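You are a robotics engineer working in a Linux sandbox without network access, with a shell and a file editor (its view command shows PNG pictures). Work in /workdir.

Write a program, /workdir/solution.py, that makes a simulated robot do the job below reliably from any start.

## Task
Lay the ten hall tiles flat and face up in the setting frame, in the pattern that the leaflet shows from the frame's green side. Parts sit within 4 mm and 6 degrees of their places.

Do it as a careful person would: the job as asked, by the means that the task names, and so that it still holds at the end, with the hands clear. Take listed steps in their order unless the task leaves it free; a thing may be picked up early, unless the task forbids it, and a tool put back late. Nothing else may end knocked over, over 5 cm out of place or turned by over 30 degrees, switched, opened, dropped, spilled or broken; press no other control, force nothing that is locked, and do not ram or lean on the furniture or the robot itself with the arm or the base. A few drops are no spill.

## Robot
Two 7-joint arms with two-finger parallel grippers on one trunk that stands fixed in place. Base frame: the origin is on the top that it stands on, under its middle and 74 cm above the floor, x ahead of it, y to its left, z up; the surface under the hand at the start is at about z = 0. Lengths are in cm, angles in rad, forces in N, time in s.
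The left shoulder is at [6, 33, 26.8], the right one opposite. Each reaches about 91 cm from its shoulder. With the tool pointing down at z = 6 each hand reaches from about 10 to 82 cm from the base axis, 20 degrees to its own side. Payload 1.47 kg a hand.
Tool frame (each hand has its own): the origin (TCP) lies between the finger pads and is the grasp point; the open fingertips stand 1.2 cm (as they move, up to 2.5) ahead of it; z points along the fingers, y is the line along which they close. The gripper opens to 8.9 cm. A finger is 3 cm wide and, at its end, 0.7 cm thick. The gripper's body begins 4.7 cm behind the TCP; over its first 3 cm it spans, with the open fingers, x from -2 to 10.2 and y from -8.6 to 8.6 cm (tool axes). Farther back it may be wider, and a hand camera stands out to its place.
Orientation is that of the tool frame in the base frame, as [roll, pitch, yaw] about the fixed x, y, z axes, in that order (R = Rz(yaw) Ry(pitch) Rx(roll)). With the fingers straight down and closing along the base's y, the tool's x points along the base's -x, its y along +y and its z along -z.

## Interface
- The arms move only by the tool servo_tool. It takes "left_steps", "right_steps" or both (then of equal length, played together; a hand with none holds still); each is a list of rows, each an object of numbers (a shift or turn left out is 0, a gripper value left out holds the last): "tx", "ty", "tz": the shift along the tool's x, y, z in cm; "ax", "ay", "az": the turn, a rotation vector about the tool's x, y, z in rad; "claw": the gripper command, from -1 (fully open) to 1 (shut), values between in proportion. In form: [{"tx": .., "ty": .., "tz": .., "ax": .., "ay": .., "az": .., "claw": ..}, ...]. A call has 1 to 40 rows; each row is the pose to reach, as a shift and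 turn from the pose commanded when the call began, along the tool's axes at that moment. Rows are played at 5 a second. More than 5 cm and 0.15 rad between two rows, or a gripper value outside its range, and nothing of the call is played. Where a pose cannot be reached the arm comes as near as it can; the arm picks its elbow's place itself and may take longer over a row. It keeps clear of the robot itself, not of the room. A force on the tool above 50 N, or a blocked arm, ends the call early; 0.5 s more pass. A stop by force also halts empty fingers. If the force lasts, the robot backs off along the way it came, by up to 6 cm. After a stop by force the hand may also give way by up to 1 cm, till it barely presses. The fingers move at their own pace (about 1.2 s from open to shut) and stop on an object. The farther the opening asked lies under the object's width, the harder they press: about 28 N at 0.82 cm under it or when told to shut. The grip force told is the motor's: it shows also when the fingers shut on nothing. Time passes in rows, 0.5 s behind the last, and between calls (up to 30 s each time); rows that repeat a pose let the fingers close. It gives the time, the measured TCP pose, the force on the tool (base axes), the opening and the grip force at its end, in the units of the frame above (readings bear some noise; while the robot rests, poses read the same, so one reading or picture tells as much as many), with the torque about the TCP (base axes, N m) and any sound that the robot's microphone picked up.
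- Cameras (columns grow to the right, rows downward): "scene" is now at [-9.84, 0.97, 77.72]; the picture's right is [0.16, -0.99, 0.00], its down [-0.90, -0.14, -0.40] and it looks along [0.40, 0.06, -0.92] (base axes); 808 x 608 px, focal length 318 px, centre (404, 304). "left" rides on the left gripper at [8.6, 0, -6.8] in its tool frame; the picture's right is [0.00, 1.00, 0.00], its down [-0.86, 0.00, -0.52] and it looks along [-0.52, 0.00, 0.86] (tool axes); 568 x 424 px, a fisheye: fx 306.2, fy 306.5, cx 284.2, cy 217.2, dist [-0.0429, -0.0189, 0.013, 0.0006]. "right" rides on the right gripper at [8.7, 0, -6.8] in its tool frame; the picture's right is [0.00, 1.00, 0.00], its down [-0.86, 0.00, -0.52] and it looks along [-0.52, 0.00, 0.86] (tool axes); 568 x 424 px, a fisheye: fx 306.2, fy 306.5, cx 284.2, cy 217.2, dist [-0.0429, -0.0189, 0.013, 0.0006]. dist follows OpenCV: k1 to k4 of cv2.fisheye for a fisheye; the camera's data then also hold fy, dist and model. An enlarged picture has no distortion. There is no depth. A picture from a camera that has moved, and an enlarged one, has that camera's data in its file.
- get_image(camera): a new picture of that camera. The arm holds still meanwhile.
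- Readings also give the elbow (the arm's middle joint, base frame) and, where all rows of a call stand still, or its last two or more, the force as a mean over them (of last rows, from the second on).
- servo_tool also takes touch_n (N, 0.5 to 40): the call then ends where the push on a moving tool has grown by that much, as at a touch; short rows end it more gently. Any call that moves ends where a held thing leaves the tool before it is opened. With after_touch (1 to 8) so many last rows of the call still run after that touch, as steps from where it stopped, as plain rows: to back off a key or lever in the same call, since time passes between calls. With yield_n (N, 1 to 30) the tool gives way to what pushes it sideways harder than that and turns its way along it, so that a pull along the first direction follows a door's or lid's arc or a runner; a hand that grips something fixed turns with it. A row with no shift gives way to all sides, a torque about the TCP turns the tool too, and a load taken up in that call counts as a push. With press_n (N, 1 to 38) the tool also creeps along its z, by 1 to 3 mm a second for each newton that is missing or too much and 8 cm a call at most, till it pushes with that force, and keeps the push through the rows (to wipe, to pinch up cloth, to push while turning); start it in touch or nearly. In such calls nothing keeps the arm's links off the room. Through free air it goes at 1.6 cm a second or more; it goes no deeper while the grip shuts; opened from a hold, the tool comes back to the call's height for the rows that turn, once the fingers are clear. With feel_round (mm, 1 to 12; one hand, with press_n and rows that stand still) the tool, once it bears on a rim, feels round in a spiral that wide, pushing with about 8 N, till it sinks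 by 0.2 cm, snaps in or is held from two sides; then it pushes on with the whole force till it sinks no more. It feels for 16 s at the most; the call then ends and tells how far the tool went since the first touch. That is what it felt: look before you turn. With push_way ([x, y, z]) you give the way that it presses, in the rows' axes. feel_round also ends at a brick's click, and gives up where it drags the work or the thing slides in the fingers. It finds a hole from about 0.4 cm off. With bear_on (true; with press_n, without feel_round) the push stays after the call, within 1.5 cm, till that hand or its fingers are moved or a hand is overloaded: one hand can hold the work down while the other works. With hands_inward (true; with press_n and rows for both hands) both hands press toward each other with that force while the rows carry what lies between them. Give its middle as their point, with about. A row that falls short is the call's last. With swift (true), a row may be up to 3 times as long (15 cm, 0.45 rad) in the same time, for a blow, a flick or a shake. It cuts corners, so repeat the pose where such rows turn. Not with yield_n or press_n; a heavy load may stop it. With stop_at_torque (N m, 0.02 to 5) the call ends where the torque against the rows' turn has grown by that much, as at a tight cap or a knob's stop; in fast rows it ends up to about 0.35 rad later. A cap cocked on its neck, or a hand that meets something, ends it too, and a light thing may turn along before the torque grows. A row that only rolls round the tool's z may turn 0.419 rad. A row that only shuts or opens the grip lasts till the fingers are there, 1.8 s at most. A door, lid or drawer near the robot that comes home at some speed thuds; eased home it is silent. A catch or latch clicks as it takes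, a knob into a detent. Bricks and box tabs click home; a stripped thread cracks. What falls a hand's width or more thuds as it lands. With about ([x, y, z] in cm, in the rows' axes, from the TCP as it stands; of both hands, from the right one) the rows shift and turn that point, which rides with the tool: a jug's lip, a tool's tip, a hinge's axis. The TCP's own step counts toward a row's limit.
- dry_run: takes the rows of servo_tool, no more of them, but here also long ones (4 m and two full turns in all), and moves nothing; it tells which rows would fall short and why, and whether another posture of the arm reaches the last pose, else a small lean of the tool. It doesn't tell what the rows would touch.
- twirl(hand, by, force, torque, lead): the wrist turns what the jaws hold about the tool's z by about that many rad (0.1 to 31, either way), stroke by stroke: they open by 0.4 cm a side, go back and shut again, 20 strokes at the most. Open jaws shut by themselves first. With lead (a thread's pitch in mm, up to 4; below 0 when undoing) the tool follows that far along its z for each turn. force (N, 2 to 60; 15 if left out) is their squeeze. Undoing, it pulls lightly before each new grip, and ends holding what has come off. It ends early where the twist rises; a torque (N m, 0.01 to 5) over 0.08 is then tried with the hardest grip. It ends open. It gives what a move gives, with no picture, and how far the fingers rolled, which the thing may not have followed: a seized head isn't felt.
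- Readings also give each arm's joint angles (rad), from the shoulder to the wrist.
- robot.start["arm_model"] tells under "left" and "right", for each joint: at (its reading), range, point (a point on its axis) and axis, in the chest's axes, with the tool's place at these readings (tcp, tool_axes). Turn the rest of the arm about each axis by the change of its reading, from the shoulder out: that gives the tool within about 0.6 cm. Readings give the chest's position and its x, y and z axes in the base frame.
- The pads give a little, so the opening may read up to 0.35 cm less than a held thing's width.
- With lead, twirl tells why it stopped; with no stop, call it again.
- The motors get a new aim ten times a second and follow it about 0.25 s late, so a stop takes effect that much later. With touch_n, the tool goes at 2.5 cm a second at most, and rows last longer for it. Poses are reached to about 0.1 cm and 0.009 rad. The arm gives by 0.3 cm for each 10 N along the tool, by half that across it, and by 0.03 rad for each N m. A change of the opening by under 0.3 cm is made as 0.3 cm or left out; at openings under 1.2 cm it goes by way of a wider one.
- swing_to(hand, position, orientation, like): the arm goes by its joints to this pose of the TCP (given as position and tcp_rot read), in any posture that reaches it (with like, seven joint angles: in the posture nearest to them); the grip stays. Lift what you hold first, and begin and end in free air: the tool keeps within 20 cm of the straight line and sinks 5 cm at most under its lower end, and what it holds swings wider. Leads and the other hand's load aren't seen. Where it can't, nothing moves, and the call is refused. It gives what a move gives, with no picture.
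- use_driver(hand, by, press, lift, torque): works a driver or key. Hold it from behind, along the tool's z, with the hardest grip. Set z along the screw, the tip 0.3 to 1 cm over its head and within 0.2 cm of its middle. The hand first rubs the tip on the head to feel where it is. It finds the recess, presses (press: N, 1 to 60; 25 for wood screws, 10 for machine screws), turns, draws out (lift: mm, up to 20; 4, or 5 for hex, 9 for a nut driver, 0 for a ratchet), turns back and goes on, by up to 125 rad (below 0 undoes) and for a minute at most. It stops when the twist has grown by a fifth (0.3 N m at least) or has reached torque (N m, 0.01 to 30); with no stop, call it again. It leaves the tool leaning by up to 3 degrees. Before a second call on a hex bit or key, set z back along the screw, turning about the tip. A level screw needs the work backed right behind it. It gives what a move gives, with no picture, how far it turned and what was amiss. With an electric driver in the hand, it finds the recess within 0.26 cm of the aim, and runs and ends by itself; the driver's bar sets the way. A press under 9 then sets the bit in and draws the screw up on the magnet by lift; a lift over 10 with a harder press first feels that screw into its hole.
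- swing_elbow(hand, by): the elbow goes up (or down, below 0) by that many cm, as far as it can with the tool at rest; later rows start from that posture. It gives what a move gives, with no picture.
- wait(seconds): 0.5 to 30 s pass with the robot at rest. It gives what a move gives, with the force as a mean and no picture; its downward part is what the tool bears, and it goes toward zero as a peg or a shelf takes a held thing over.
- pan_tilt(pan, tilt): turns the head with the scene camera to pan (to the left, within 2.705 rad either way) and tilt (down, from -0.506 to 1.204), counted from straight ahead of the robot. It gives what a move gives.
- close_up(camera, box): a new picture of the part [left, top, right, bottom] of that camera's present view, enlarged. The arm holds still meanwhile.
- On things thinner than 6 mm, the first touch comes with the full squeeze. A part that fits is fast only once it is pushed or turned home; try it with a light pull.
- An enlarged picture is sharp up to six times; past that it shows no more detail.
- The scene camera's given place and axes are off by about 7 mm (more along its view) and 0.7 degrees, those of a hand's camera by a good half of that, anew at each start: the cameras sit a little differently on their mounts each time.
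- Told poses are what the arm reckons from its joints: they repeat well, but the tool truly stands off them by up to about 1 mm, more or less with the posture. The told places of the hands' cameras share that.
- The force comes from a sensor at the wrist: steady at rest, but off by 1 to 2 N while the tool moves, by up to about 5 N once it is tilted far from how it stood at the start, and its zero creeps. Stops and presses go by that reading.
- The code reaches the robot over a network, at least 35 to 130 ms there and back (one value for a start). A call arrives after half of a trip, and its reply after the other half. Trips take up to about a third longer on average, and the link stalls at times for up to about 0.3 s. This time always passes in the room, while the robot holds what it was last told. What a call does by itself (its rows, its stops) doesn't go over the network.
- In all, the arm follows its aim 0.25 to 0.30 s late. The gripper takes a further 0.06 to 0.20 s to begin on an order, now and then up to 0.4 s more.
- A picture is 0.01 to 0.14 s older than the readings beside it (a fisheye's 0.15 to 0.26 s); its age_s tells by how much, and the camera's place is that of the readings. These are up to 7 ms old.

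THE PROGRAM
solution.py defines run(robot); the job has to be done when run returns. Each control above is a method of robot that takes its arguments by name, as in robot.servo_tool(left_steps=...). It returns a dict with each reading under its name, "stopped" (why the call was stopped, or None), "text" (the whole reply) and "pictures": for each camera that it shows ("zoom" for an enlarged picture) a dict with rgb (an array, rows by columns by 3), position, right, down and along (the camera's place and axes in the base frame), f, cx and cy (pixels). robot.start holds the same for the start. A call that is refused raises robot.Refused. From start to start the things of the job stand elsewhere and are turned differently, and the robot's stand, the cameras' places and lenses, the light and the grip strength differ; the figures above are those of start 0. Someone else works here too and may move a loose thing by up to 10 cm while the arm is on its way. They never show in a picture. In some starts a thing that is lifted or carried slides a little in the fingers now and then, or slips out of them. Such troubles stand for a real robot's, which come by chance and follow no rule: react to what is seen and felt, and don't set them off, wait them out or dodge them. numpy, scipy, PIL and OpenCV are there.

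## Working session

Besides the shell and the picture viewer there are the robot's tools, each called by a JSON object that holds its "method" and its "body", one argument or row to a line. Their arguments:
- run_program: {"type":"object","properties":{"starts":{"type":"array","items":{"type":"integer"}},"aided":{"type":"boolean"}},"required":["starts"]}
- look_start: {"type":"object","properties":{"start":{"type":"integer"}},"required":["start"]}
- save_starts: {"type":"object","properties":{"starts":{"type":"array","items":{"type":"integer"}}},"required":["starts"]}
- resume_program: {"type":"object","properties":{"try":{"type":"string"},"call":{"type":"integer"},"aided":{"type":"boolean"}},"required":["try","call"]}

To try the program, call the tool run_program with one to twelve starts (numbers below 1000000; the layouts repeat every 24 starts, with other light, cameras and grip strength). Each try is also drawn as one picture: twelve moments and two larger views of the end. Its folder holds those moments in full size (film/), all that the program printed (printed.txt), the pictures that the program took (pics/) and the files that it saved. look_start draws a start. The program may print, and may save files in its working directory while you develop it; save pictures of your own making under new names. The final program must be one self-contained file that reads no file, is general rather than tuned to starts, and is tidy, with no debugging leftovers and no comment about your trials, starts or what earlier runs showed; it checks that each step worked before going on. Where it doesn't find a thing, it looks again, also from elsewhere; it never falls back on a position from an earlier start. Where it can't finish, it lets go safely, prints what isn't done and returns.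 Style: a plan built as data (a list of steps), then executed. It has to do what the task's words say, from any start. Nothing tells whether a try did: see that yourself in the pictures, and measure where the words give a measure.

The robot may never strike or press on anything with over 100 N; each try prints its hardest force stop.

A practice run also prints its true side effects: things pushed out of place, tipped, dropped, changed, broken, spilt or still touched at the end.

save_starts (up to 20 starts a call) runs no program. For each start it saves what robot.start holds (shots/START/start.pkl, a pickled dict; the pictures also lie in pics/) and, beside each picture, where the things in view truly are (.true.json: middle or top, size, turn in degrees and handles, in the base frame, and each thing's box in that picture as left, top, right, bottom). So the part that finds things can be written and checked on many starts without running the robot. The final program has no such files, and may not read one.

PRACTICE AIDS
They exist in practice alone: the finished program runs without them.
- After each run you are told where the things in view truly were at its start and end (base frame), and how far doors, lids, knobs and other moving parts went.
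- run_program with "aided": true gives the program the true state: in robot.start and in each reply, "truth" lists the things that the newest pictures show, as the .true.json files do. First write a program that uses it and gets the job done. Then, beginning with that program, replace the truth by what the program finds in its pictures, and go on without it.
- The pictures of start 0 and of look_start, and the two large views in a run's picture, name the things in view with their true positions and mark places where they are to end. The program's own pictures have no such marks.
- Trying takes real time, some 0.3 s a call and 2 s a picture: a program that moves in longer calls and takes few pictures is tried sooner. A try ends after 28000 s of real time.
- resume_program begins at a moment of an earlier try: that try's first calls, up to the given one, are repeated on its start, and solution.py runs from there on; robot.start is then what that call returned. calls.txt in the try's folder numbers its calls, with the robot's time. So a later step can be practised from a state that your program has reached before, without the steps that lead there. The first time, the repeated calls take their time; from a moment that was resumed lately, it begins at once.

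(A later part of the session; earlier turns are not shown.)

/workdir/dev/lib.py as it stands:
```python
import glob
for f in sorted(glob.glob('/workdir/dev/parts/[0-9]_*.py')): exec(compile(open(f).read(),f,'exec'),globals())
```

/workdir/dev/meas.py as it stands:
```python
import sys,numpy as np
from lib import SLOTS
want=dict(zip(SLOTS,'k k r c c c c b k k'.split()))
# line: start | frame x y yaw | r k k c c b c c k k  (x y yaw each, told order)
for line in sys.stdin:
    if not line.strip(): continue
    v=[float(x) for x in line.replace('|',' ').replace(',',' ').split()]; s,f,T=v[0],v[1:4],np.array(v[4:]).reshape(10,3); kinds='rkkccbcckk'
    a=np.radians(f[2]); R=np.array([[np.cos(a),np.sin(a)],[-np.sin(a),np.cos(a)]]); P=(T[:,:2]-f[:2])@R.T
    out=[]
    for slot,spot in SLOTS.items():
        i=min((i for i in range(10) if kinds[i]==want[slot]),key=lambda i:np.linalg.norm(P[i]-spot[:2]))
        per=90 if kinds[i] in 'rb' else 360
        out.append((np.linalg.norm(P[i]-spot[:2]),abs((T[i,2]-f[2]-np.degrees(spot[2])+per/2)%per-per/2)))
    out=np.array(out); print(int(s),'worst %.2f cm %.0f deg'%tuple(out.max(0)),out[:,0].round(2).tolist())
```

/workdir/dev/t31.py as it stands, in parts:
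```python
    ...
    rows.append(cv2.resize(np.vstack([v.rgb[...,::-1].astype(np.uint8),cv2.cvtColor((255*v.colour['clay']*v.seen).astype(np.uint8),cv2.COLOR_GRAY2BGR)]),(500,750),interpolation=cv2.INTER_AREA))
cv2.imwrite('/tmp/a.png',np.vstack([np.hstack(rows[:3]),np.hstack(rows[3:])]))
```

{"method": "run_program", "body": {
  "starts": [4800,4801,4802,4803,4804,4805,4806,4807,4808,4809,4810,4811]
}}

```text
start 4800: the program ran to its end; ended at 605 s after 428 calls; force stops 0; side effects: none; picture: runs/028_start4800/film.png
truly, at the start (base frame, cm): tile setting frame middle [33.8, 0.6, 1.3], turned -89.0 degrees; red flower tile middle [41.4, -28.7, 0.8], turned -85.0 degrees; black mitred tile middle [13.2, 7.5, 0.8], turned -152.0 degrees; black mitred tile middle [21.2, -35.3, 0.8], turned 54.0 degrees; cream mitred tile middle [32.6, -20.1, 0.8], turned 150.0 degrees; cream mitred tile middle [31.0, 43.2, 0.8], turned 141.0 degrees; blue flower tile middle [19.6, 45.9, 0.8], turned -165.0 degrees; cream mitred tile middle [8.6, 24.3, 0.8], turned 173.0 degrees; cream mitred tile middle [14.2, -4.8, 0.8], turned 154.0 degrees; black mitred tile middle [36.0, 24.3, 0.8], turned 32.0 degrees; black mitred tile middle [13.7, -21.2, 0.8], turned 132.0 degrees; hall tile leaflet middle [62.0, -2.2, 13.3], turned -95.0 degrees
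truly, at the end (base frame, cm): tile setting frame middle [33.8, 0.6, 1.3], turned -89.0 degrees; red flower tile middle [33.8, 6.0, 2.7], turned -89.0 degrees; black mitred tile middle [33.8, 9.9, 2.7], turned -179.0 degrees; black mitred tile middle [34.1, -8.7, 2.7], turned 1.0 degrees; cream mitred tile middle [33.8, 2.2, 2.7], turned 1.0 degrees; cream mitred tile middle [29.9, 5.9, 2.7], turned -89.0 degrees; blue flower tile middle [33.9, -4.8, 2.7], turned 91.0 degrees; cream mitred tile middle [37.8, -4.7, 2.7], turned 91.0 degrees; cream mitred tile middle [33.9, -1.0, 2.7], turned -179.0 degrees; black mitred tile middle [37.6, 6.0, 2.7], turned 91.0 degrees; black mitred tile middle [30.1, -5.1, 2.7], turned -89.0 degrees
Trying again: the cream tile slipped out of the fingers
All ten tiles are laid.

start 4801: the program ran to its end; ended at 436 s after 323 calls; force stops 0; side effects: none; picture: runs/028_start4801/film.png
truly, at the start (base frame, cm): tile setting frame middle [34.4, 21.6, 1.3], turned -6.0 degrees; red flower tile middle [19.7, 1.5, 0.8], turned -98.0 degrees; black mitred tile middle [26.0, 50.7, 0.8], turned -117.0 degrees; black mitred tile middle [23.5, -20.8, 0.8], turned 178.0 degrees; cream mitred tile middle [47.2, -0.2, 0.8], turned 84.0 degrees; cream mitred tile middle [19.3, 62.3, 0.8], turned 17.0 degrees; blue flower tile middle [32.6, 62.1, 0.8], turned 108.0 degrees; cream mitred tile middle [55.9, 59.6, 0.8], turned -115.0 degrees; cream mitred tile middle [36.7, 3.5, 0.8], turned 179.0 degrees; black mitred tile middle [38.8, 43.9, 0.8], turned -121.0 degrees; black mitred tile middle [31.9, -4.5, 0.8], turned -179.0 degrees; hall tile leaflet middle [64.8, 24.3, 13.3], turned -100.0 degrees
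truly, at the end (base frame, cm): tile setting frame middle [34.4, 21.6, 1.3], turned -6.0 degrees; red flower tile middle [29.0, 22.2, 2.7], turned -6.0 degrees; black mitred tile middle [43.6, 20.7, 2.7], turned 84.0 degrees; black mitred tile middle [39.5, 17.1, 2.7], turned -6.0 degrees; cream mitred tile middle [36.0, 21.4, 2.7], turned -96.0 degrees; cream mitred tile middle [28.6, 18.4, 2.7], turned -7.0 degrees; blue flower tile middle [39.7, 21.0, 2.7], turned 83.0 degrees; cream mitred tile middle [40.3, 24.9, 2.7], turned 174.0 degrees; cream mitred tile middle [32.8, 21.8, 2.7], turned 84.0 degrees; black mitred tile middle [25.2, 22.5, 2.7], turned -97.0 degrees; black mitred tile middle [29.5, 26.1, 2.7], turned 174.0 degrees
All ten tiles are laid.

start 4802: the program ran to its end; ended at 489 s after 359 calls; force stops 0; side effects: none; picture: runs/028_start4802/film.png
truly, at the start (base frame, cm): tile setting frame middle [35.9, -9.8, 1.3], turned -89.0 degrees; red flower tile middle [32.5, -41.8, 0.8], turned -39.0 degrees; black mitred tile middle [22.0, 34.0, 0.8], turned 174.0 degrees; black mitred tile middle [29.0, -49.9, 0.8], turned 20.0 degrees; cream mitred tile middle [18.5, -16.4, 0.8], turned 169.0 degrees; cream mitred tile middle [30.6, 25.9, 0.8], turned 6.0 degrees; blue flower tile middle [7.3, 10.5, 0.8], turned -170.0 degrees; cream mitred tile middle [19.6, 6.0, 0.8], turned -117.0 degrees; cream mitred tile middle [23.2, -32.4, 0.8], turned 110.0 degrees; black mitred tile middle [33.4, 11.2, 0.8], turned -26.0 degrees; black mitred tile middle [45.6, -42.4, 0.8], turned 132.0 degrees; hall tile leaflet middle [60.1, -9.7, 13.3], turned -88.0 degrees
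truly, at the end (base frame, cm): tile setting frame middle [35.9, -9.8, 1.3], turned -89.0 degrees; red flower tile middle [35.9, -4.2, 2.7], turned 1.0 degrees; black mitred tile middle [32.2, -15.0, 2.7], turned -90.0 degrees; black mitred tile middle [39.7, -4.1, 2.7], turned 91.0 degrees; cream mitred tile middle [36.0, -8.2, 2.7], turned 2.0 degrees; cream mitred tile middle [36.1, -11.3, 2.7], turned -179.0 degrees; blue flower tile middle [36.1, -15.1, 2.7], turned 91.0 degrees; cream mitred tile middle [32.0, -4.4, 2.7], turned -89.0 degrees; cream mitred tile middle [39.9, -15.0, 2.7], turned 91.0 degrees; black mitred tile middle [35.8, -0.5, 2.7], turned -179.0 degrees; black mitred tile middle [36.3, -18.9, 2.7], turned 1.0 degrees
All ten tiles are laid.

start 4803: the program ran to its end; ended at 530 s after 380 calls; force stops 0; side effects: none; picture: runs/028_start4803/film.png
truly, at the start (base frame, cm): tile setting frame middle [30.1, -37.9, 1.3], turned 175.0 degrees; red flower tile middle [38.8, -58.7, 0.8], turned -166.0 degrees; black mitred tile middle [30.5, -12.8, 0.8], turned 18.0 degrees; black mitred tile middle [8.2, -52.6, 0.8], turned 60.0 degrees; cream mitred tile middle [27.9, -81.7, 0.8], turned -175.0 degrees; cream mitred tile middle [51.4, 7.4, 0.8], turned 143.0 degrees; blue flower tile middle [38.7, -4.4, 0.8], turned 76.0 degrees; cream mitred tile middle [5.6, -18.3, 0.8], turned -107.0 degrees; cream mitred tile middle [13.5, -67.1, 0.8], turned 110.0 degrees; black mitred tile middle [27.7, 3.9, 0.8], turned 105.0 degrees; black mitred tile middle [31.1, -64.1, 0.8], turned -103.0 degrees; hall tile leaflet middle [58.4, -35.4, 13.3], turned -93.0 degrees
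truly, at the end (base frame, cm): tile setting frame middle [30.1, -37.9, 1.3], turned 175.0 degrees; red flower tile middle [35.6, -38.4, 2.7], turned -96.0 degrees; black mitred tile middle [39.4, -38.7, 2.7], turned 85.0 degrees; black mitred tile middle [25.2, -33.8, 2.7], turned 175.0 degrees; cream mitred tile middle [35.9, -34.6, 2.7], turned 175.0 degrees; cream mitred tile middle [28.7, -37.8, 2.7], turned 85.0 degrees; blue flower tile middle [24.9, -37.7, 2.7], turned 85.0 degrees; cream mitred tile middle [24.4, -41.4, 2.7], turned -5.0 degrees; cream mitred tile middle [31.8, -38.2, 2.7], turned -95.0 degrees; black mitred tile middle [21.1, -37.2, 2.7], turned -94.0 degrees; black mitred tile middle [35.4, -42.3, 2.7], turned -5.0 degrees
All ten tiles are laid.

start 4804: the program ran to its end; ended at 541 s after 368 calls; force stops 0; side effects: none; picture: runs/028_start4804/film.png
truly, at the start (base frame, cm): tile setting frame middle [33.1, 5.3, 1.3], turned -88.0 degrees; red flower tile middle [20.1, -19.0, 0.8], turned -99.0 degrees; black mitred tile middle [13.8, 6.4, 0.8], turned 63.0 degrees; black mitred tile middle [41.3, -16.5, 0.8], turned 153.0 degrees; cream mitred tile middle [44.3, -33.5, 0.8], turned 0.0 degrees; cream mitred tile middle [45.2, 32.3, 0.8], turned -106.0 degrees; blue flower tile middle [14.9, 20.8, 0.8], turned 58.0 degrees; cream mitred tile middle [19.8, 38.1, 0.8], turned 83.0 degrees; cream mitred tile middle [26.6, -35.3, 0.8], turned 56.0 degrees; black mitred tile middle [13.6, -9.9, 0.8], turned 152.0 degrees; black mitred tile middle [41.3, -45.0, 0.8], turned 36.0 degrees; hall tile leaflet middle [59.9, -8.9, 13.3], turned -86.0 degrees
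truly, at the end (base frame, cm): tile setting frame middle [33.1, 5.3, 1.3], turned -88.0 degrees; red flower tile middle [33.1, 10.7, 2.7], turned -88.0 degrees; black mitred tile middle [36.8, 11.0, 2.7], turned 92.0 degrees; black mitred tile middle [32.8, 14.6, 2.7], turned -178.0 degrees; cream mitred tile middle [33.1, 3.8, 2.7], turned -178.0 degrees; cream mitred tile middle [33.2, 6.9, 2.7], turned 2.0 degrees; blue flower tile middle [33.3, 0.1, 2.7], turned 92.0 degrees; cream mitred tile middle [37.1, 0.2, 2.7], turned 92.0 degrees; cream mitred tile middle [29.2, 10.6, 2.7], turned -88.0 degrees; black mitred tile middle [33.3, -3.8, 2.7], turned 3.0 degrees; black mitred tile middle [29.4, 0.0, 2.7], turned -88.0 degrees
All ten tiles are laid.

start 4805: the program ran to its end; ended at 438 s after 335 calls; force stops 0; side effects: none; picture: runs/028_start4805/film.png
truly, at the start (base frame, cm): tile setting frame middle [29.4, 20.9, 1.3], turned -98.0 degrees; red flower tile middle [29.5, 0.7, 0.8], turned -179.0 degrees; black mitred tile middle [44.3, 23.9, 0.8], turned 90.0 degrees; black mitred tile middle [39.4, -4.6, 0.8], turned -63.0 degrees; cream mitred tile middle [24.4, -25.9, 0.8], turned 4.0 degrees; cream mitred tile middle [49.0, 41.7, 0.8], turned 7.0 degrees; blue flower tile middle [27.2, 48.7, 0.8], turned -99.0 degrees; cream mitred tile middle [20.8, 68.9, 0.8], turned -56.0 degrees; cream mitred tile middle [50.5, -16.0, 0.8], turned 39.0 degrees; black mitred tile middle [12.6, 44.9, 0.8], turned -125.0 degrees; black mitred tile middle [14.7, -5.3, 0.8], turned -15.0 degrees; hall tile leaflet middle [60.1, 14.7, 13.3], turned -99.0 degrees
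truly, at the end (base frame, cm): tile setting frame middle [29.4, 20.9, 1.3], turned -98.0 degrees; red flower tile middle [30.4, 26.3, 2.7], turned -97.0 degrees; black mitred tile middle [30.9, 30.2, 2.7], turned 172.0 degrees; black mitred tile middle [28.4, 11.9, 2.7], turned -8.0 degrees; cream mitred tile middle [32.6, 15.2, 2.7], turned 82.0 degrees; cream mitred tile middle [29.8, 22.5, 2.7], turned -7.0 degrees; blue flower tile middle [28.8, 15.7, 2.7], turned 172.0 degrees; cream mitred tile middle [29.4, 19.5, 2.7], turned 172.0 degrees; cream mitred tile middle [26.5, 26.9, 2.7], turned -98.0 degrees; black mitred tile middle [25.0, 16.3, 2.7], turned -99.0 degrees; black mitred tile middle [34.1, 25.9, 2.7], turned 82.0 degrees
All ten tiles are laid.

start 4806: the program ran to its end; ended at 482 s after 334 calls; force stops 0; side effects: none; picture: runs/028_start4806/film.png
truly, at the start (base frame, cm): tile setting frame middle [35.4, -10.2, 1.3], turned -95.0 degrees; red flower tile middle [12.7, -13.0, 0.8], turned -105.0 degrees; black mitred tile middle [22.8, 30.7, 0.8], turned -159.0 degrees; black mitred tile middle [36.2, -53.1, 0.8], turned 51.0 degrees; cream mitred tile middle [21.8, -35.3, 0.8], turned 106.0 degrees; cream mitred tile middle [37.2, 11.4, 0.8], turned 130.0 degrees; blue flower tile middle [38.4, 25.2, 0.8], turned 41.0 degrees; cream mitred tile middle [15.0, 0.2, 0.8], turned -23.0 degrees; cream mitred tile middle [52.9, -44.2, 0.8], turned 151.0 degrees; black mitred tile middle [13.1, 15.3, 0.8], turned 148.0 degrees; black mitred tile middle [44.1, -33.2, 0.8], turned -73.0 degrees; hall tile leaflet middle [59.9, -5.3, 13.3], turned -90.0 degrees
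truly, at the end (base frame, cm): tile setting frame middle [35.4, -10.2, 1.3], turned -95.0 degrees; red flower tile middle [36.0, -4.6, 2.7], turned -95.0 degrees; black mitred tile middle [31.1, -15.1, 2.7], turned -95.0 degrees; black mitred tile middle [39.8, -4.9, 2.7], turned 85.0 degrees; cream mitred tile middle [38.8, -15.8, 2.7], turned 85.0 degrees; cream mitred tile middle [35.8, -8.5, 2.7], turned -5.0 degrees; blue flower tile middle [35.0, -15.4, 2.7], turned -5.0 degrees; cream mitred tile middle [35.3, -11.6, 2.7], turned 175.0 degrees; cream mitred tile middle [32.1, -4.3, 2.7], turned -96.0 degrees; black mitred tile middle [34.7, -19.2, 2.7], turned -6.0 degrees; black mitred tile middle [36.3, -0.9, 2.7], turned 175.0 degrees
All ten tiles are laid.

start 4807: the program ran to its end; ended at 527 s after 379 calls; force stops 0; side effects: none; picture: runs/028_start4807/film.png
truly, at the start (base frame, cm): tile setting frame middle [26.1, -3.3, 1.3], turned 1.0 degrees; red flower tile middle [56.0, -31.1, 0.8], turned -105.0 degrees; black mitred tile middle [40.5, 13.1, 0.8], turned 170.0 degrees; black mitred tile middle [15.9, -44.1, 0.8], turned 123.0 degrees; cream mitred tile middle [42.0, -19.6, 0.8], turned -132.0 degrees; cream mitred tile middle [13.9, 15.2, 0.8], turned 57.0 degrees; blue flower tile middle [28.0, 30.5, 0.8], turned -62.0 degrees; cream mitred tile middle [46.0, 39.1, 0.8], turned 96.0 degrees; cream mitred tile middle [7.5, -20.2, 0.8], turned -66.0 degrees; black mitred tile middle [37.1, 44.9, 0.8], turned 30.0 degrees; black mitred tile middle [39.9, -36.8, 0.8], turned -167.0 degrees; hall tile leaflet middle [59.9, 9.8, 13.3], turned -91.0 degrees
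truly, at the end (base frame, cm): tile setting frame middle [26.1, -3.3, 1.3], turned 1.0 degrees; red flower tile middle [20.6, -3.2, 2.7], turned 2.0 degrees; black mitred tile middle [20.5, 0.5, 2.7], turned -179.0 degrees; black mitred tile middle [31.5, -6.9, 2.7], turned 2.0 degrees; cream mitred tile middle [20.7, -7.2, 2.7], turned 2.0 degrees; cream mitred tile middle [24.4, -3.1, 2.7], turned 91.0 degrees; blue flower tile middle [31.5, -2.9, 2.7], turned 1.0 degrees; cream mitred tile middle [27.6, -3.2, 2.7], turned -89.0 degrees; cream mitred tile middle [31.3, 0.8, 2.7], turned -179.0 degrees; black mitred tile middle [35.3, -2.9, 2.7], turned 92.0 degrees; black mitred tile middle [16.8, -3.4, 2.7], turned -89.0 degrees
All ten tiles are laid.

start 4808: the program ran to its end; ended at 559 s after 410 calls; force stops 0; side effects: none; picture: runs/028_start4808/film.png
truly, at the start (base frame, cm): tile setting frame middle [34.4, -7.6, 1.3], turned 106.0 degrees; red flower tile middle [29.5, -29.0, 0.8], turned 76.0 degrees; black mitred tile middle [12.3, -0.5, 0.8], turned 133.0 degrees; black mitred tile middle [43.8, -45.2, 0.8], turned 52.0 degrees; cream mitred tile middle [19.9, -46.9, 0.8], turned -9.0 degrees; cream mitred tile middle [44.8, 23.7, 0.8], turned -22.0 degrees; blue flower tile middle [19.8, 33.1, 0.8], turned -72.0 degrees; cream mitred tile middle [18.5, 16.3, 0.8], turned 106.0 degrees; cream mitred tile middle [17.5, -26.9, 0.8], turned -86.0 degrees; black mitred tile middle [5.5, 17.9, 0.8], turned -10.0 degrees; black mitred tile middle [30.2, -45.0, 0.8], turned -56.0 degrees; hall tile leaflet middle [61.8, -8.6, 13.3], turned -95.0 degrees
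truly, at the end (base frame, cm): tile setting frame middle [34.4, -7.6, 1.3], turned 106.0 degrees; red flower tile middle [36.0, -12.9, 2.7], turned 16.0 degrees; black mitred tile middle [31.8, 1.2, 2.7], turned -164.0 degrees; black mitred tile middle [32.2, -14.0, 2.7], turned -74.0 degrees; cream mitred tile middle [34.1, -6.2, 2.7], turned 16.0 degrees; cream mitred tile middle [34.8, -9.1, 2.7], turned -164.0 degrees; blue flower tile middle [32.9, -2.6, 2.7], turned -164.0 degrees; cream mitred tile middle [39.5, -11.7, 2.7], turned 107.0 degrees; cream mitred tile middle [29.2, -3.7, 2.7], turned -73.0 degrees; black mitred tile middle [36.5, -1.4, 2.7], turned 106.0 degrees; black mitred tile middle [37.1, -16.5, 2.7], turned 16.0 degrees
Trying again: the cream tile lies otherwise than it seemed
Trying again: the fingertips did not find the cream tile's face
All ten tiles are laid.

start 4809: the program ran to its end; ended at 528 s after 388 calls; force stops 0; side effects: none; picture: runs/028_start4809/film.png
truly, at the start (base frame, cm): tile setting frame middle [42.4, 25.1, 1.3], turned -68.0 degrees; red flower tile middle [17.5, 20.4, 0.8], turned 55.0 degrees; black mitred tile middle [75.2, 42.6, 0.8], turned 106.0 degrees; black mitred tile middle [11.5, 2.0, 0.8], turned -151.0 degrees; cream mitred tile middle [14.2, -6.0, 0.8], turned -119.0 degrees; cream mitred tile middle [50.9, 53.2, 0.8], turned 29.0 degrees; blue flower tile middle [51.2, 64.6, 0.8], turned -161.0 degrees; cream mitred tile middle [70.8, 32.3, 0.8], turned -47.0 degrees; cream mitred tile middle [27.2, -15.7, 0.8], turned 76.0 degrees; black mitred tile middle [59.9, 42.8, 0.8], turned -120.0 degrees; black mitred tile middle [6.7, 11.2, 0.8], turned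 57.0 degrees; hall tile leaflet middle [57.2, -1.4, 13.3], turned -133.0 degrees
truly, at the end (base frame, cm): tile setting frame middle [42.4, 25.1, 1.3], turned -68.0 degrees; red flower tile middle [40.4, 30.2, 2.7], turned 113.0 degrees; black mitred tile middle [43.9, 31.7, 2.7], turned 112.0 degrees; black mitred tile middle [40.9, 18.8, 2.7], turned -68.0 degrees; cream mitred tile middle [48.0, 21.9, 2.7], turned 112.0 degrees; cream mitred tile middle [42.0, 26.7, 2.7], turned 23.0 degrees; blue flower tile middle [44.5, 20.3, 2.7], turned -157.0 degrees; cream mitred tile middle [36.9, 28.7, 2.7], turned -67.0 degrees; cream mitred tile middle [43.0, 23.8, 2.7], turned -157.0 degrees; black mitred tile middle [39.0, 33.8, 2.7], turned -157.0 degrees; black mitred tile middle [46.1, 16.8, 2.7], turned 22.0 degrees
Trying again: the cream tile slipped out of the fingers
All ten tiles are laid.

start 4810: the program ran to its end; ended at 507 s after 360 calls; force stops 0; side effects: none; picture: runs/028_start4810/film.png
truly, at the start (base frame, cm): tile setting frame middle [32.6, 23.8, 1.3], turned -95.0 degrees; red flower tile middle [52.0, -6.4, 0.8], turned 60.0 degrees; black mitred tile middle [32.7, 66.3, 0.8], turned -79.0 degrees; black mitred tile middle [12.5, 6.8, 0.8], turned 66.0 degrees; cream mitred tile middle [45.7, 2.7, 0.8], turned 166.0 degrees; cream mitred tile middle [15.0, 62.6, 0.8], turned -20.0 degrees; blue flower tile middle [42.7, 62.5, 0.8], turned 165.0 degrees; cream mitred tile middle [23.5, 45.9, 0.8], turned -43.0 degrees; cream mitred tile middle [26.0, -13.3, 0.8], turned 92.0 degrees; black mitred tile middle [52.1, 28.6, 0.8], turned 102.0 degrees; black mitred tile middle [33.7, -19.7, 0.8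], turned 67.0 degrees; hall tile leaflet middle [67.2, 26.2, 13.3], turned -93.0 degrees
truly, at the end (base frame, cm): tile setting frame middle [32.6, 23.8, 1.3], turned -95.0 degrees; red flower tile middle [33.3, 29.3, 2.7], turned 85.0 degrees; black mitred tile middle [33.5, 33.1, 2.7], turned 175.0 degrees; black mitred tile middle [37.1, 29.0, 2.7], turned 85.0 degrees; cream mitred tile middle [36.1, 18.2, 2.7], turned 85.0 degrees; cream mitred tile middle [32.6, 22.2, 2.7], turned 175.0 degrees; blue flower tile middle [32.3, 18.5, 2.7], turned 84.0 degrees; cream mitred tile middle [33.0, 25.4, 2.7], turned -5.0 degrees; cream mitred tile middle [29.4, 29.6, 2.7], turned -95.0 degrees; black mitred tile middle [28.4, 18.6, 2.7], turned -96.0 degrees; black mitred tile middle [32.1, 14.7, 2.7], turned -5.0 degrees
Trying again: the grip on the cream tile failed
All ten tiles are laid.

start 4811: the program ran to its end; ended at 496 s after 352 calls; force stops 0; side effects: none; picture: runs/028_start4811/film.png
truly, at the start (base frame, cm): tile setting frame middle [40.8, -13.1, 1.3], turned -45.0 degrees; red flower tile middle [47.2, -52.2, 0.8], turned -152.0 degrees; black mitred tile middle [29.6, -25.5, 0.8], turned 3.0 degrees; black mitred tile middle [52.9, -38.6, 0.8], turned -107.0 degrees; cream mitred tile middle [31.4, -43.3, 0.8], turned -143.0 degrees; cream mitred tile middle [26.4, 4.6, 0.8], turned 154.0 degrees; blue flower tile middle [33.0, 19.4, 0.8], turned 87.0 degrees; cream mitred tile middle [15.9, -19.1, 0.8], turned -166.0 degrees; cream mitred tile middle [76.3, -30.2, 0.8], turned 128.0 degrees; black mitred tile middle [1.4, -13.8, 0.8], turned -126.0 degrees; black mitred tile middle [57.5, -56.9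, 0.8], turned 72.0 degrees; hall tile leaflet middle [61.1, 0.8, 13.3], turned -37.0 degrees
truly, at the end (base frame, cm): tile setting frame middle [40.8, -13.1, 1.3], turned -45.0 degrees; red flower tile middle [37.1, -9.1, 2.7], turned -45.0 degrees; black mitred tile middle [39.7, -6.3, 2.7], turned 135.0 degrees; black mitred tile middle [34.3, -6.4, 2.7], turned -135.0 degrees; cream mitred tile middle [34.2, -11.8, 2.7], turned -44.0 degrees; cream mitred tile middle [39.9, -11.8, 2.7], turned 45.0 degrees; blue flower tile middle [44.7, -16.8, 2.7], turned 135.0 degrees; cream mitred tile middle [47.3, -13.9, 2.7], turned 135.0 degrees; cream mitred tile middle [41.9, -14.1, 2.7], turned -135.0 degrees; black mitred tile middle [47.5, -19.3, 2.7], turned 45.0 degrees; black mitred tile middle [42.1, -19.7, 2.7], turned -46.0 degrees
All ten tiles are laid.
```

```bash
cd /workdir/dev; cat > m028.txt <<'EOF'
4800|33.8 0.6 -89|33.8 6.0 -89,33.8 9.9 -179,34.1 -8.7 1,33.8 2.2 1,29.9 5.9 -89,33.9 -4.8 91,37.8 -4.7 91,33.9 -1.0 -179,37.6 6.0 91,30.1 -5.1 -89
4801|34.4 21.6 -6|29.0 22.2 -6,43.6 20.7 84,39.5 17.1 -6,36.0 21.4 -96,28.6 18.4 -7,39.7 21.0 83,40.3 24.9 174,32.8 21.8 84,25.2 22.5 -97,29.5 26.1 174
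4802|35.9 -9.8 -89|35.9 -4.2 1,32.2 -15.0 -90,39.7 -4.1 91,36.0 -8.2 2,36.1 -11.3 -179,36.1 -15.1 91,32.0 -4.4 -89,39.9 -15.0 91,35.8 -0.5 -179,36.3 -18.9 1
4803|30.1 -37.9 175|35.6 -38.4 -96,39.4 -38.7 85,25.2 -33.8 175,35.9 -34.6 175,28.7 -37.8 85,24.9 -37.7 85,24.4 -41.4 -5,31.8 -38.2 -95,21.1 -37.2 -94,35.4 -42.3 -5
4804|33.1 5.3 -88|33.1 10.7 -88,36.8 11.0 92,32.8 14.6 -178,33.1 3.8 -178,33.2 6.9 2,33.3 0.1 92,37.1 0.2 92,29.2 10.6 -88,33.3 -3.8 3,29.4 0.0 -88
4805|29.4 20.9 -98|30.4 26.3 -97,30.9 30.2 172,28.4 11.9 -8,32.6 15.2 82,29.8 22.5 -7,28.8 15.7 172,29.4 19.5 172,26.5 26.9 -98,25.0 16.3 -99,34.1 25.9 82
4806|35.4 -10.2 -95|36.0 -4.6 -95,31.1 -15.1 -95,39.8 -4.9 85,38.8 -15.8 85,35.8 -8.5 -5,35.0 -15.4 -5,35.3 -11.6 175,32.1 -4.3 -96,34.7 -19.2 -6,36.3 -0.9 175
4807|26.1 -3.3 1|20.6 -3.2 2,20.5 0.5 -179,31.5 -6.9 2,20.7 -7.2 2,24.4 -3.1 91,31.5 -2.9 1,27.6 -3.2 -89,31.3 0.8 -179,35.3 -2.9 92,16.8 -3.4 -89
4808|34.4 -7.6 106|36.0 -12.9 16,31.8 1.2 -164,32.2 -14.0 -74,34.1 -6.2 16,34.8 -9.1 -164,32.9 -2.6 -164,39.5 -11.7 107,29.2 -3.7 -73,36.5 -1.4 106,37.1 -16.5 16
4809|42.4 25.1 -68|40.4 30.2 113,43.9 31.7 112,40.9 18.8 -68,48.0 21.9 112,42.0 26.7 23,44.5 20.3 -157,36.9 28.7 -67,43.0 23.8 -157,39.0 33.8 -157,46.1 16.8 22
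4810|32.6 23.8 -95|33.3 29.3 85,33.5 33.1 175,37.1 29.0 85,36.1 18.2 85,32.6 22.2 175,32.3 18.5 84,33.0 25.4 -5,29.4 29.6 -95,28.4 18.6 -96,32.1 14.7 -5
4811|40.8 -13.1 -45|37.1 -9.1 -45,39.7 -6.3 135,34.3 -6.4 -135,34.2 -11.8 -44,39.9 -11.8 45,44.7 -16.8 135,47.3 -13.9 135,41.9 -14.1 -135,47.5 -19.3 45,42.1 -19.7 -46
EOF
python3 meas.py < m028.txt; ls ../runs/028_start4800/film; cat > mont.py <<'EOF'
import cv2,glob,sys,numpy as np
ims=[]
for d in sorted(glob.glob(f'/workdir/runs/{int(sys.argv[1]):03d}_start*')):
    im=cv2.imread(sorted(glob.glob(d+'/film/*.png'))[-1]); im=cv2.resize(im,(480,int(480*im.shape[0]/im.shape[1])),interpolation=cv2.INTER_AREA)
    cv2.putText(im,d.split('start')[1],(5,25),0,0.8,(0,255,255),2); ims.append(im)
while len(ims)%4: ims.append(ims[0]*0)
cv2.imwrite('/tmp/a.png',np.vstack([np.hstack(ims[i:i+4]) for i in range(0,len(ims),4)]))
EOF
python3 mont.py 28
```

```text
4800 worst 0.24 cm 0 deg [0.17, 0.08, 0.09, 0.06, 0.05, 0.09, 0.06, 0.01, 0.15, 0.24]
4801 worst 0.17 cm 1 deg [0.07, 0.13, 0.05, 0.07, 0.07, 0.07, 0.13, 0.08, 0.07, 0.17]
4802 worst 0.28 cm 1 deg [0.08, 0.24, 0.22, 0.14, 0.08, 0.18, 0.14, 0.14, 0.28, 0.27]
4803 worst 0.32 cm 1 deg [0.09, 0.27, 0.12, 0.23, 0.11, 0.15, 0.14, 0.32, 0.24, 0.25]
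4804 worst 0.23 cm 1 deg [0.06, 0.17, 0.19, 0.16, 0.14, 0.07, 0.17, 0.2, 0.19, 0.23]
4805 worst 0.33 cm 1 deg [0.25, 0.23, 0.25, 0.2, 0.2, 0.25, 0.23, 0.21, 0.33, 0.27]
4806 worst 0.31 cm 1 deg [0.13, 0.27, 0.26, 0.31, 0.2, 0.15, 0.12, 0.19, 0.24, 0.14]
4807 worst 0.31 cm 1 deg [0.08, 0.14, 0.22, 0.27, 0.08, 0.09, 0.2, 0.31, 0.24, 0.17]
4808 worst 0.23 cm 1 deg [0.15, 0.15, 0.16, 0.03, 0.09, 0.16, 0.23, 0.19, 0.1, 0.12]
4809 worst 0.36 cm 1 deg [0.14, 0.16, 0.1, 0.24, 0.1, 0.14, 0.36, 0.22, 0.36, 0.16]
4810 worst 0.33 cm 1 deg [0.13, 0.25, 0.26, 0.27, 0.19, 0.15, 0.18, 0.19, 0.33, 0.19]
4811 worst 0.38 cm 1 deg [0.16, 0.26, 0.22, 0.28, 0.21, 0.1, 0.3, 0.14, 0.38, 0.21]
00_0s.png
01_23s.png
02_51s.png
03_75s.png
04_100s.png
05_143s.png
06_179s.png
07_262s.png
08_328s.png
09_409s.png
10_568s.png
11_605s.png
```

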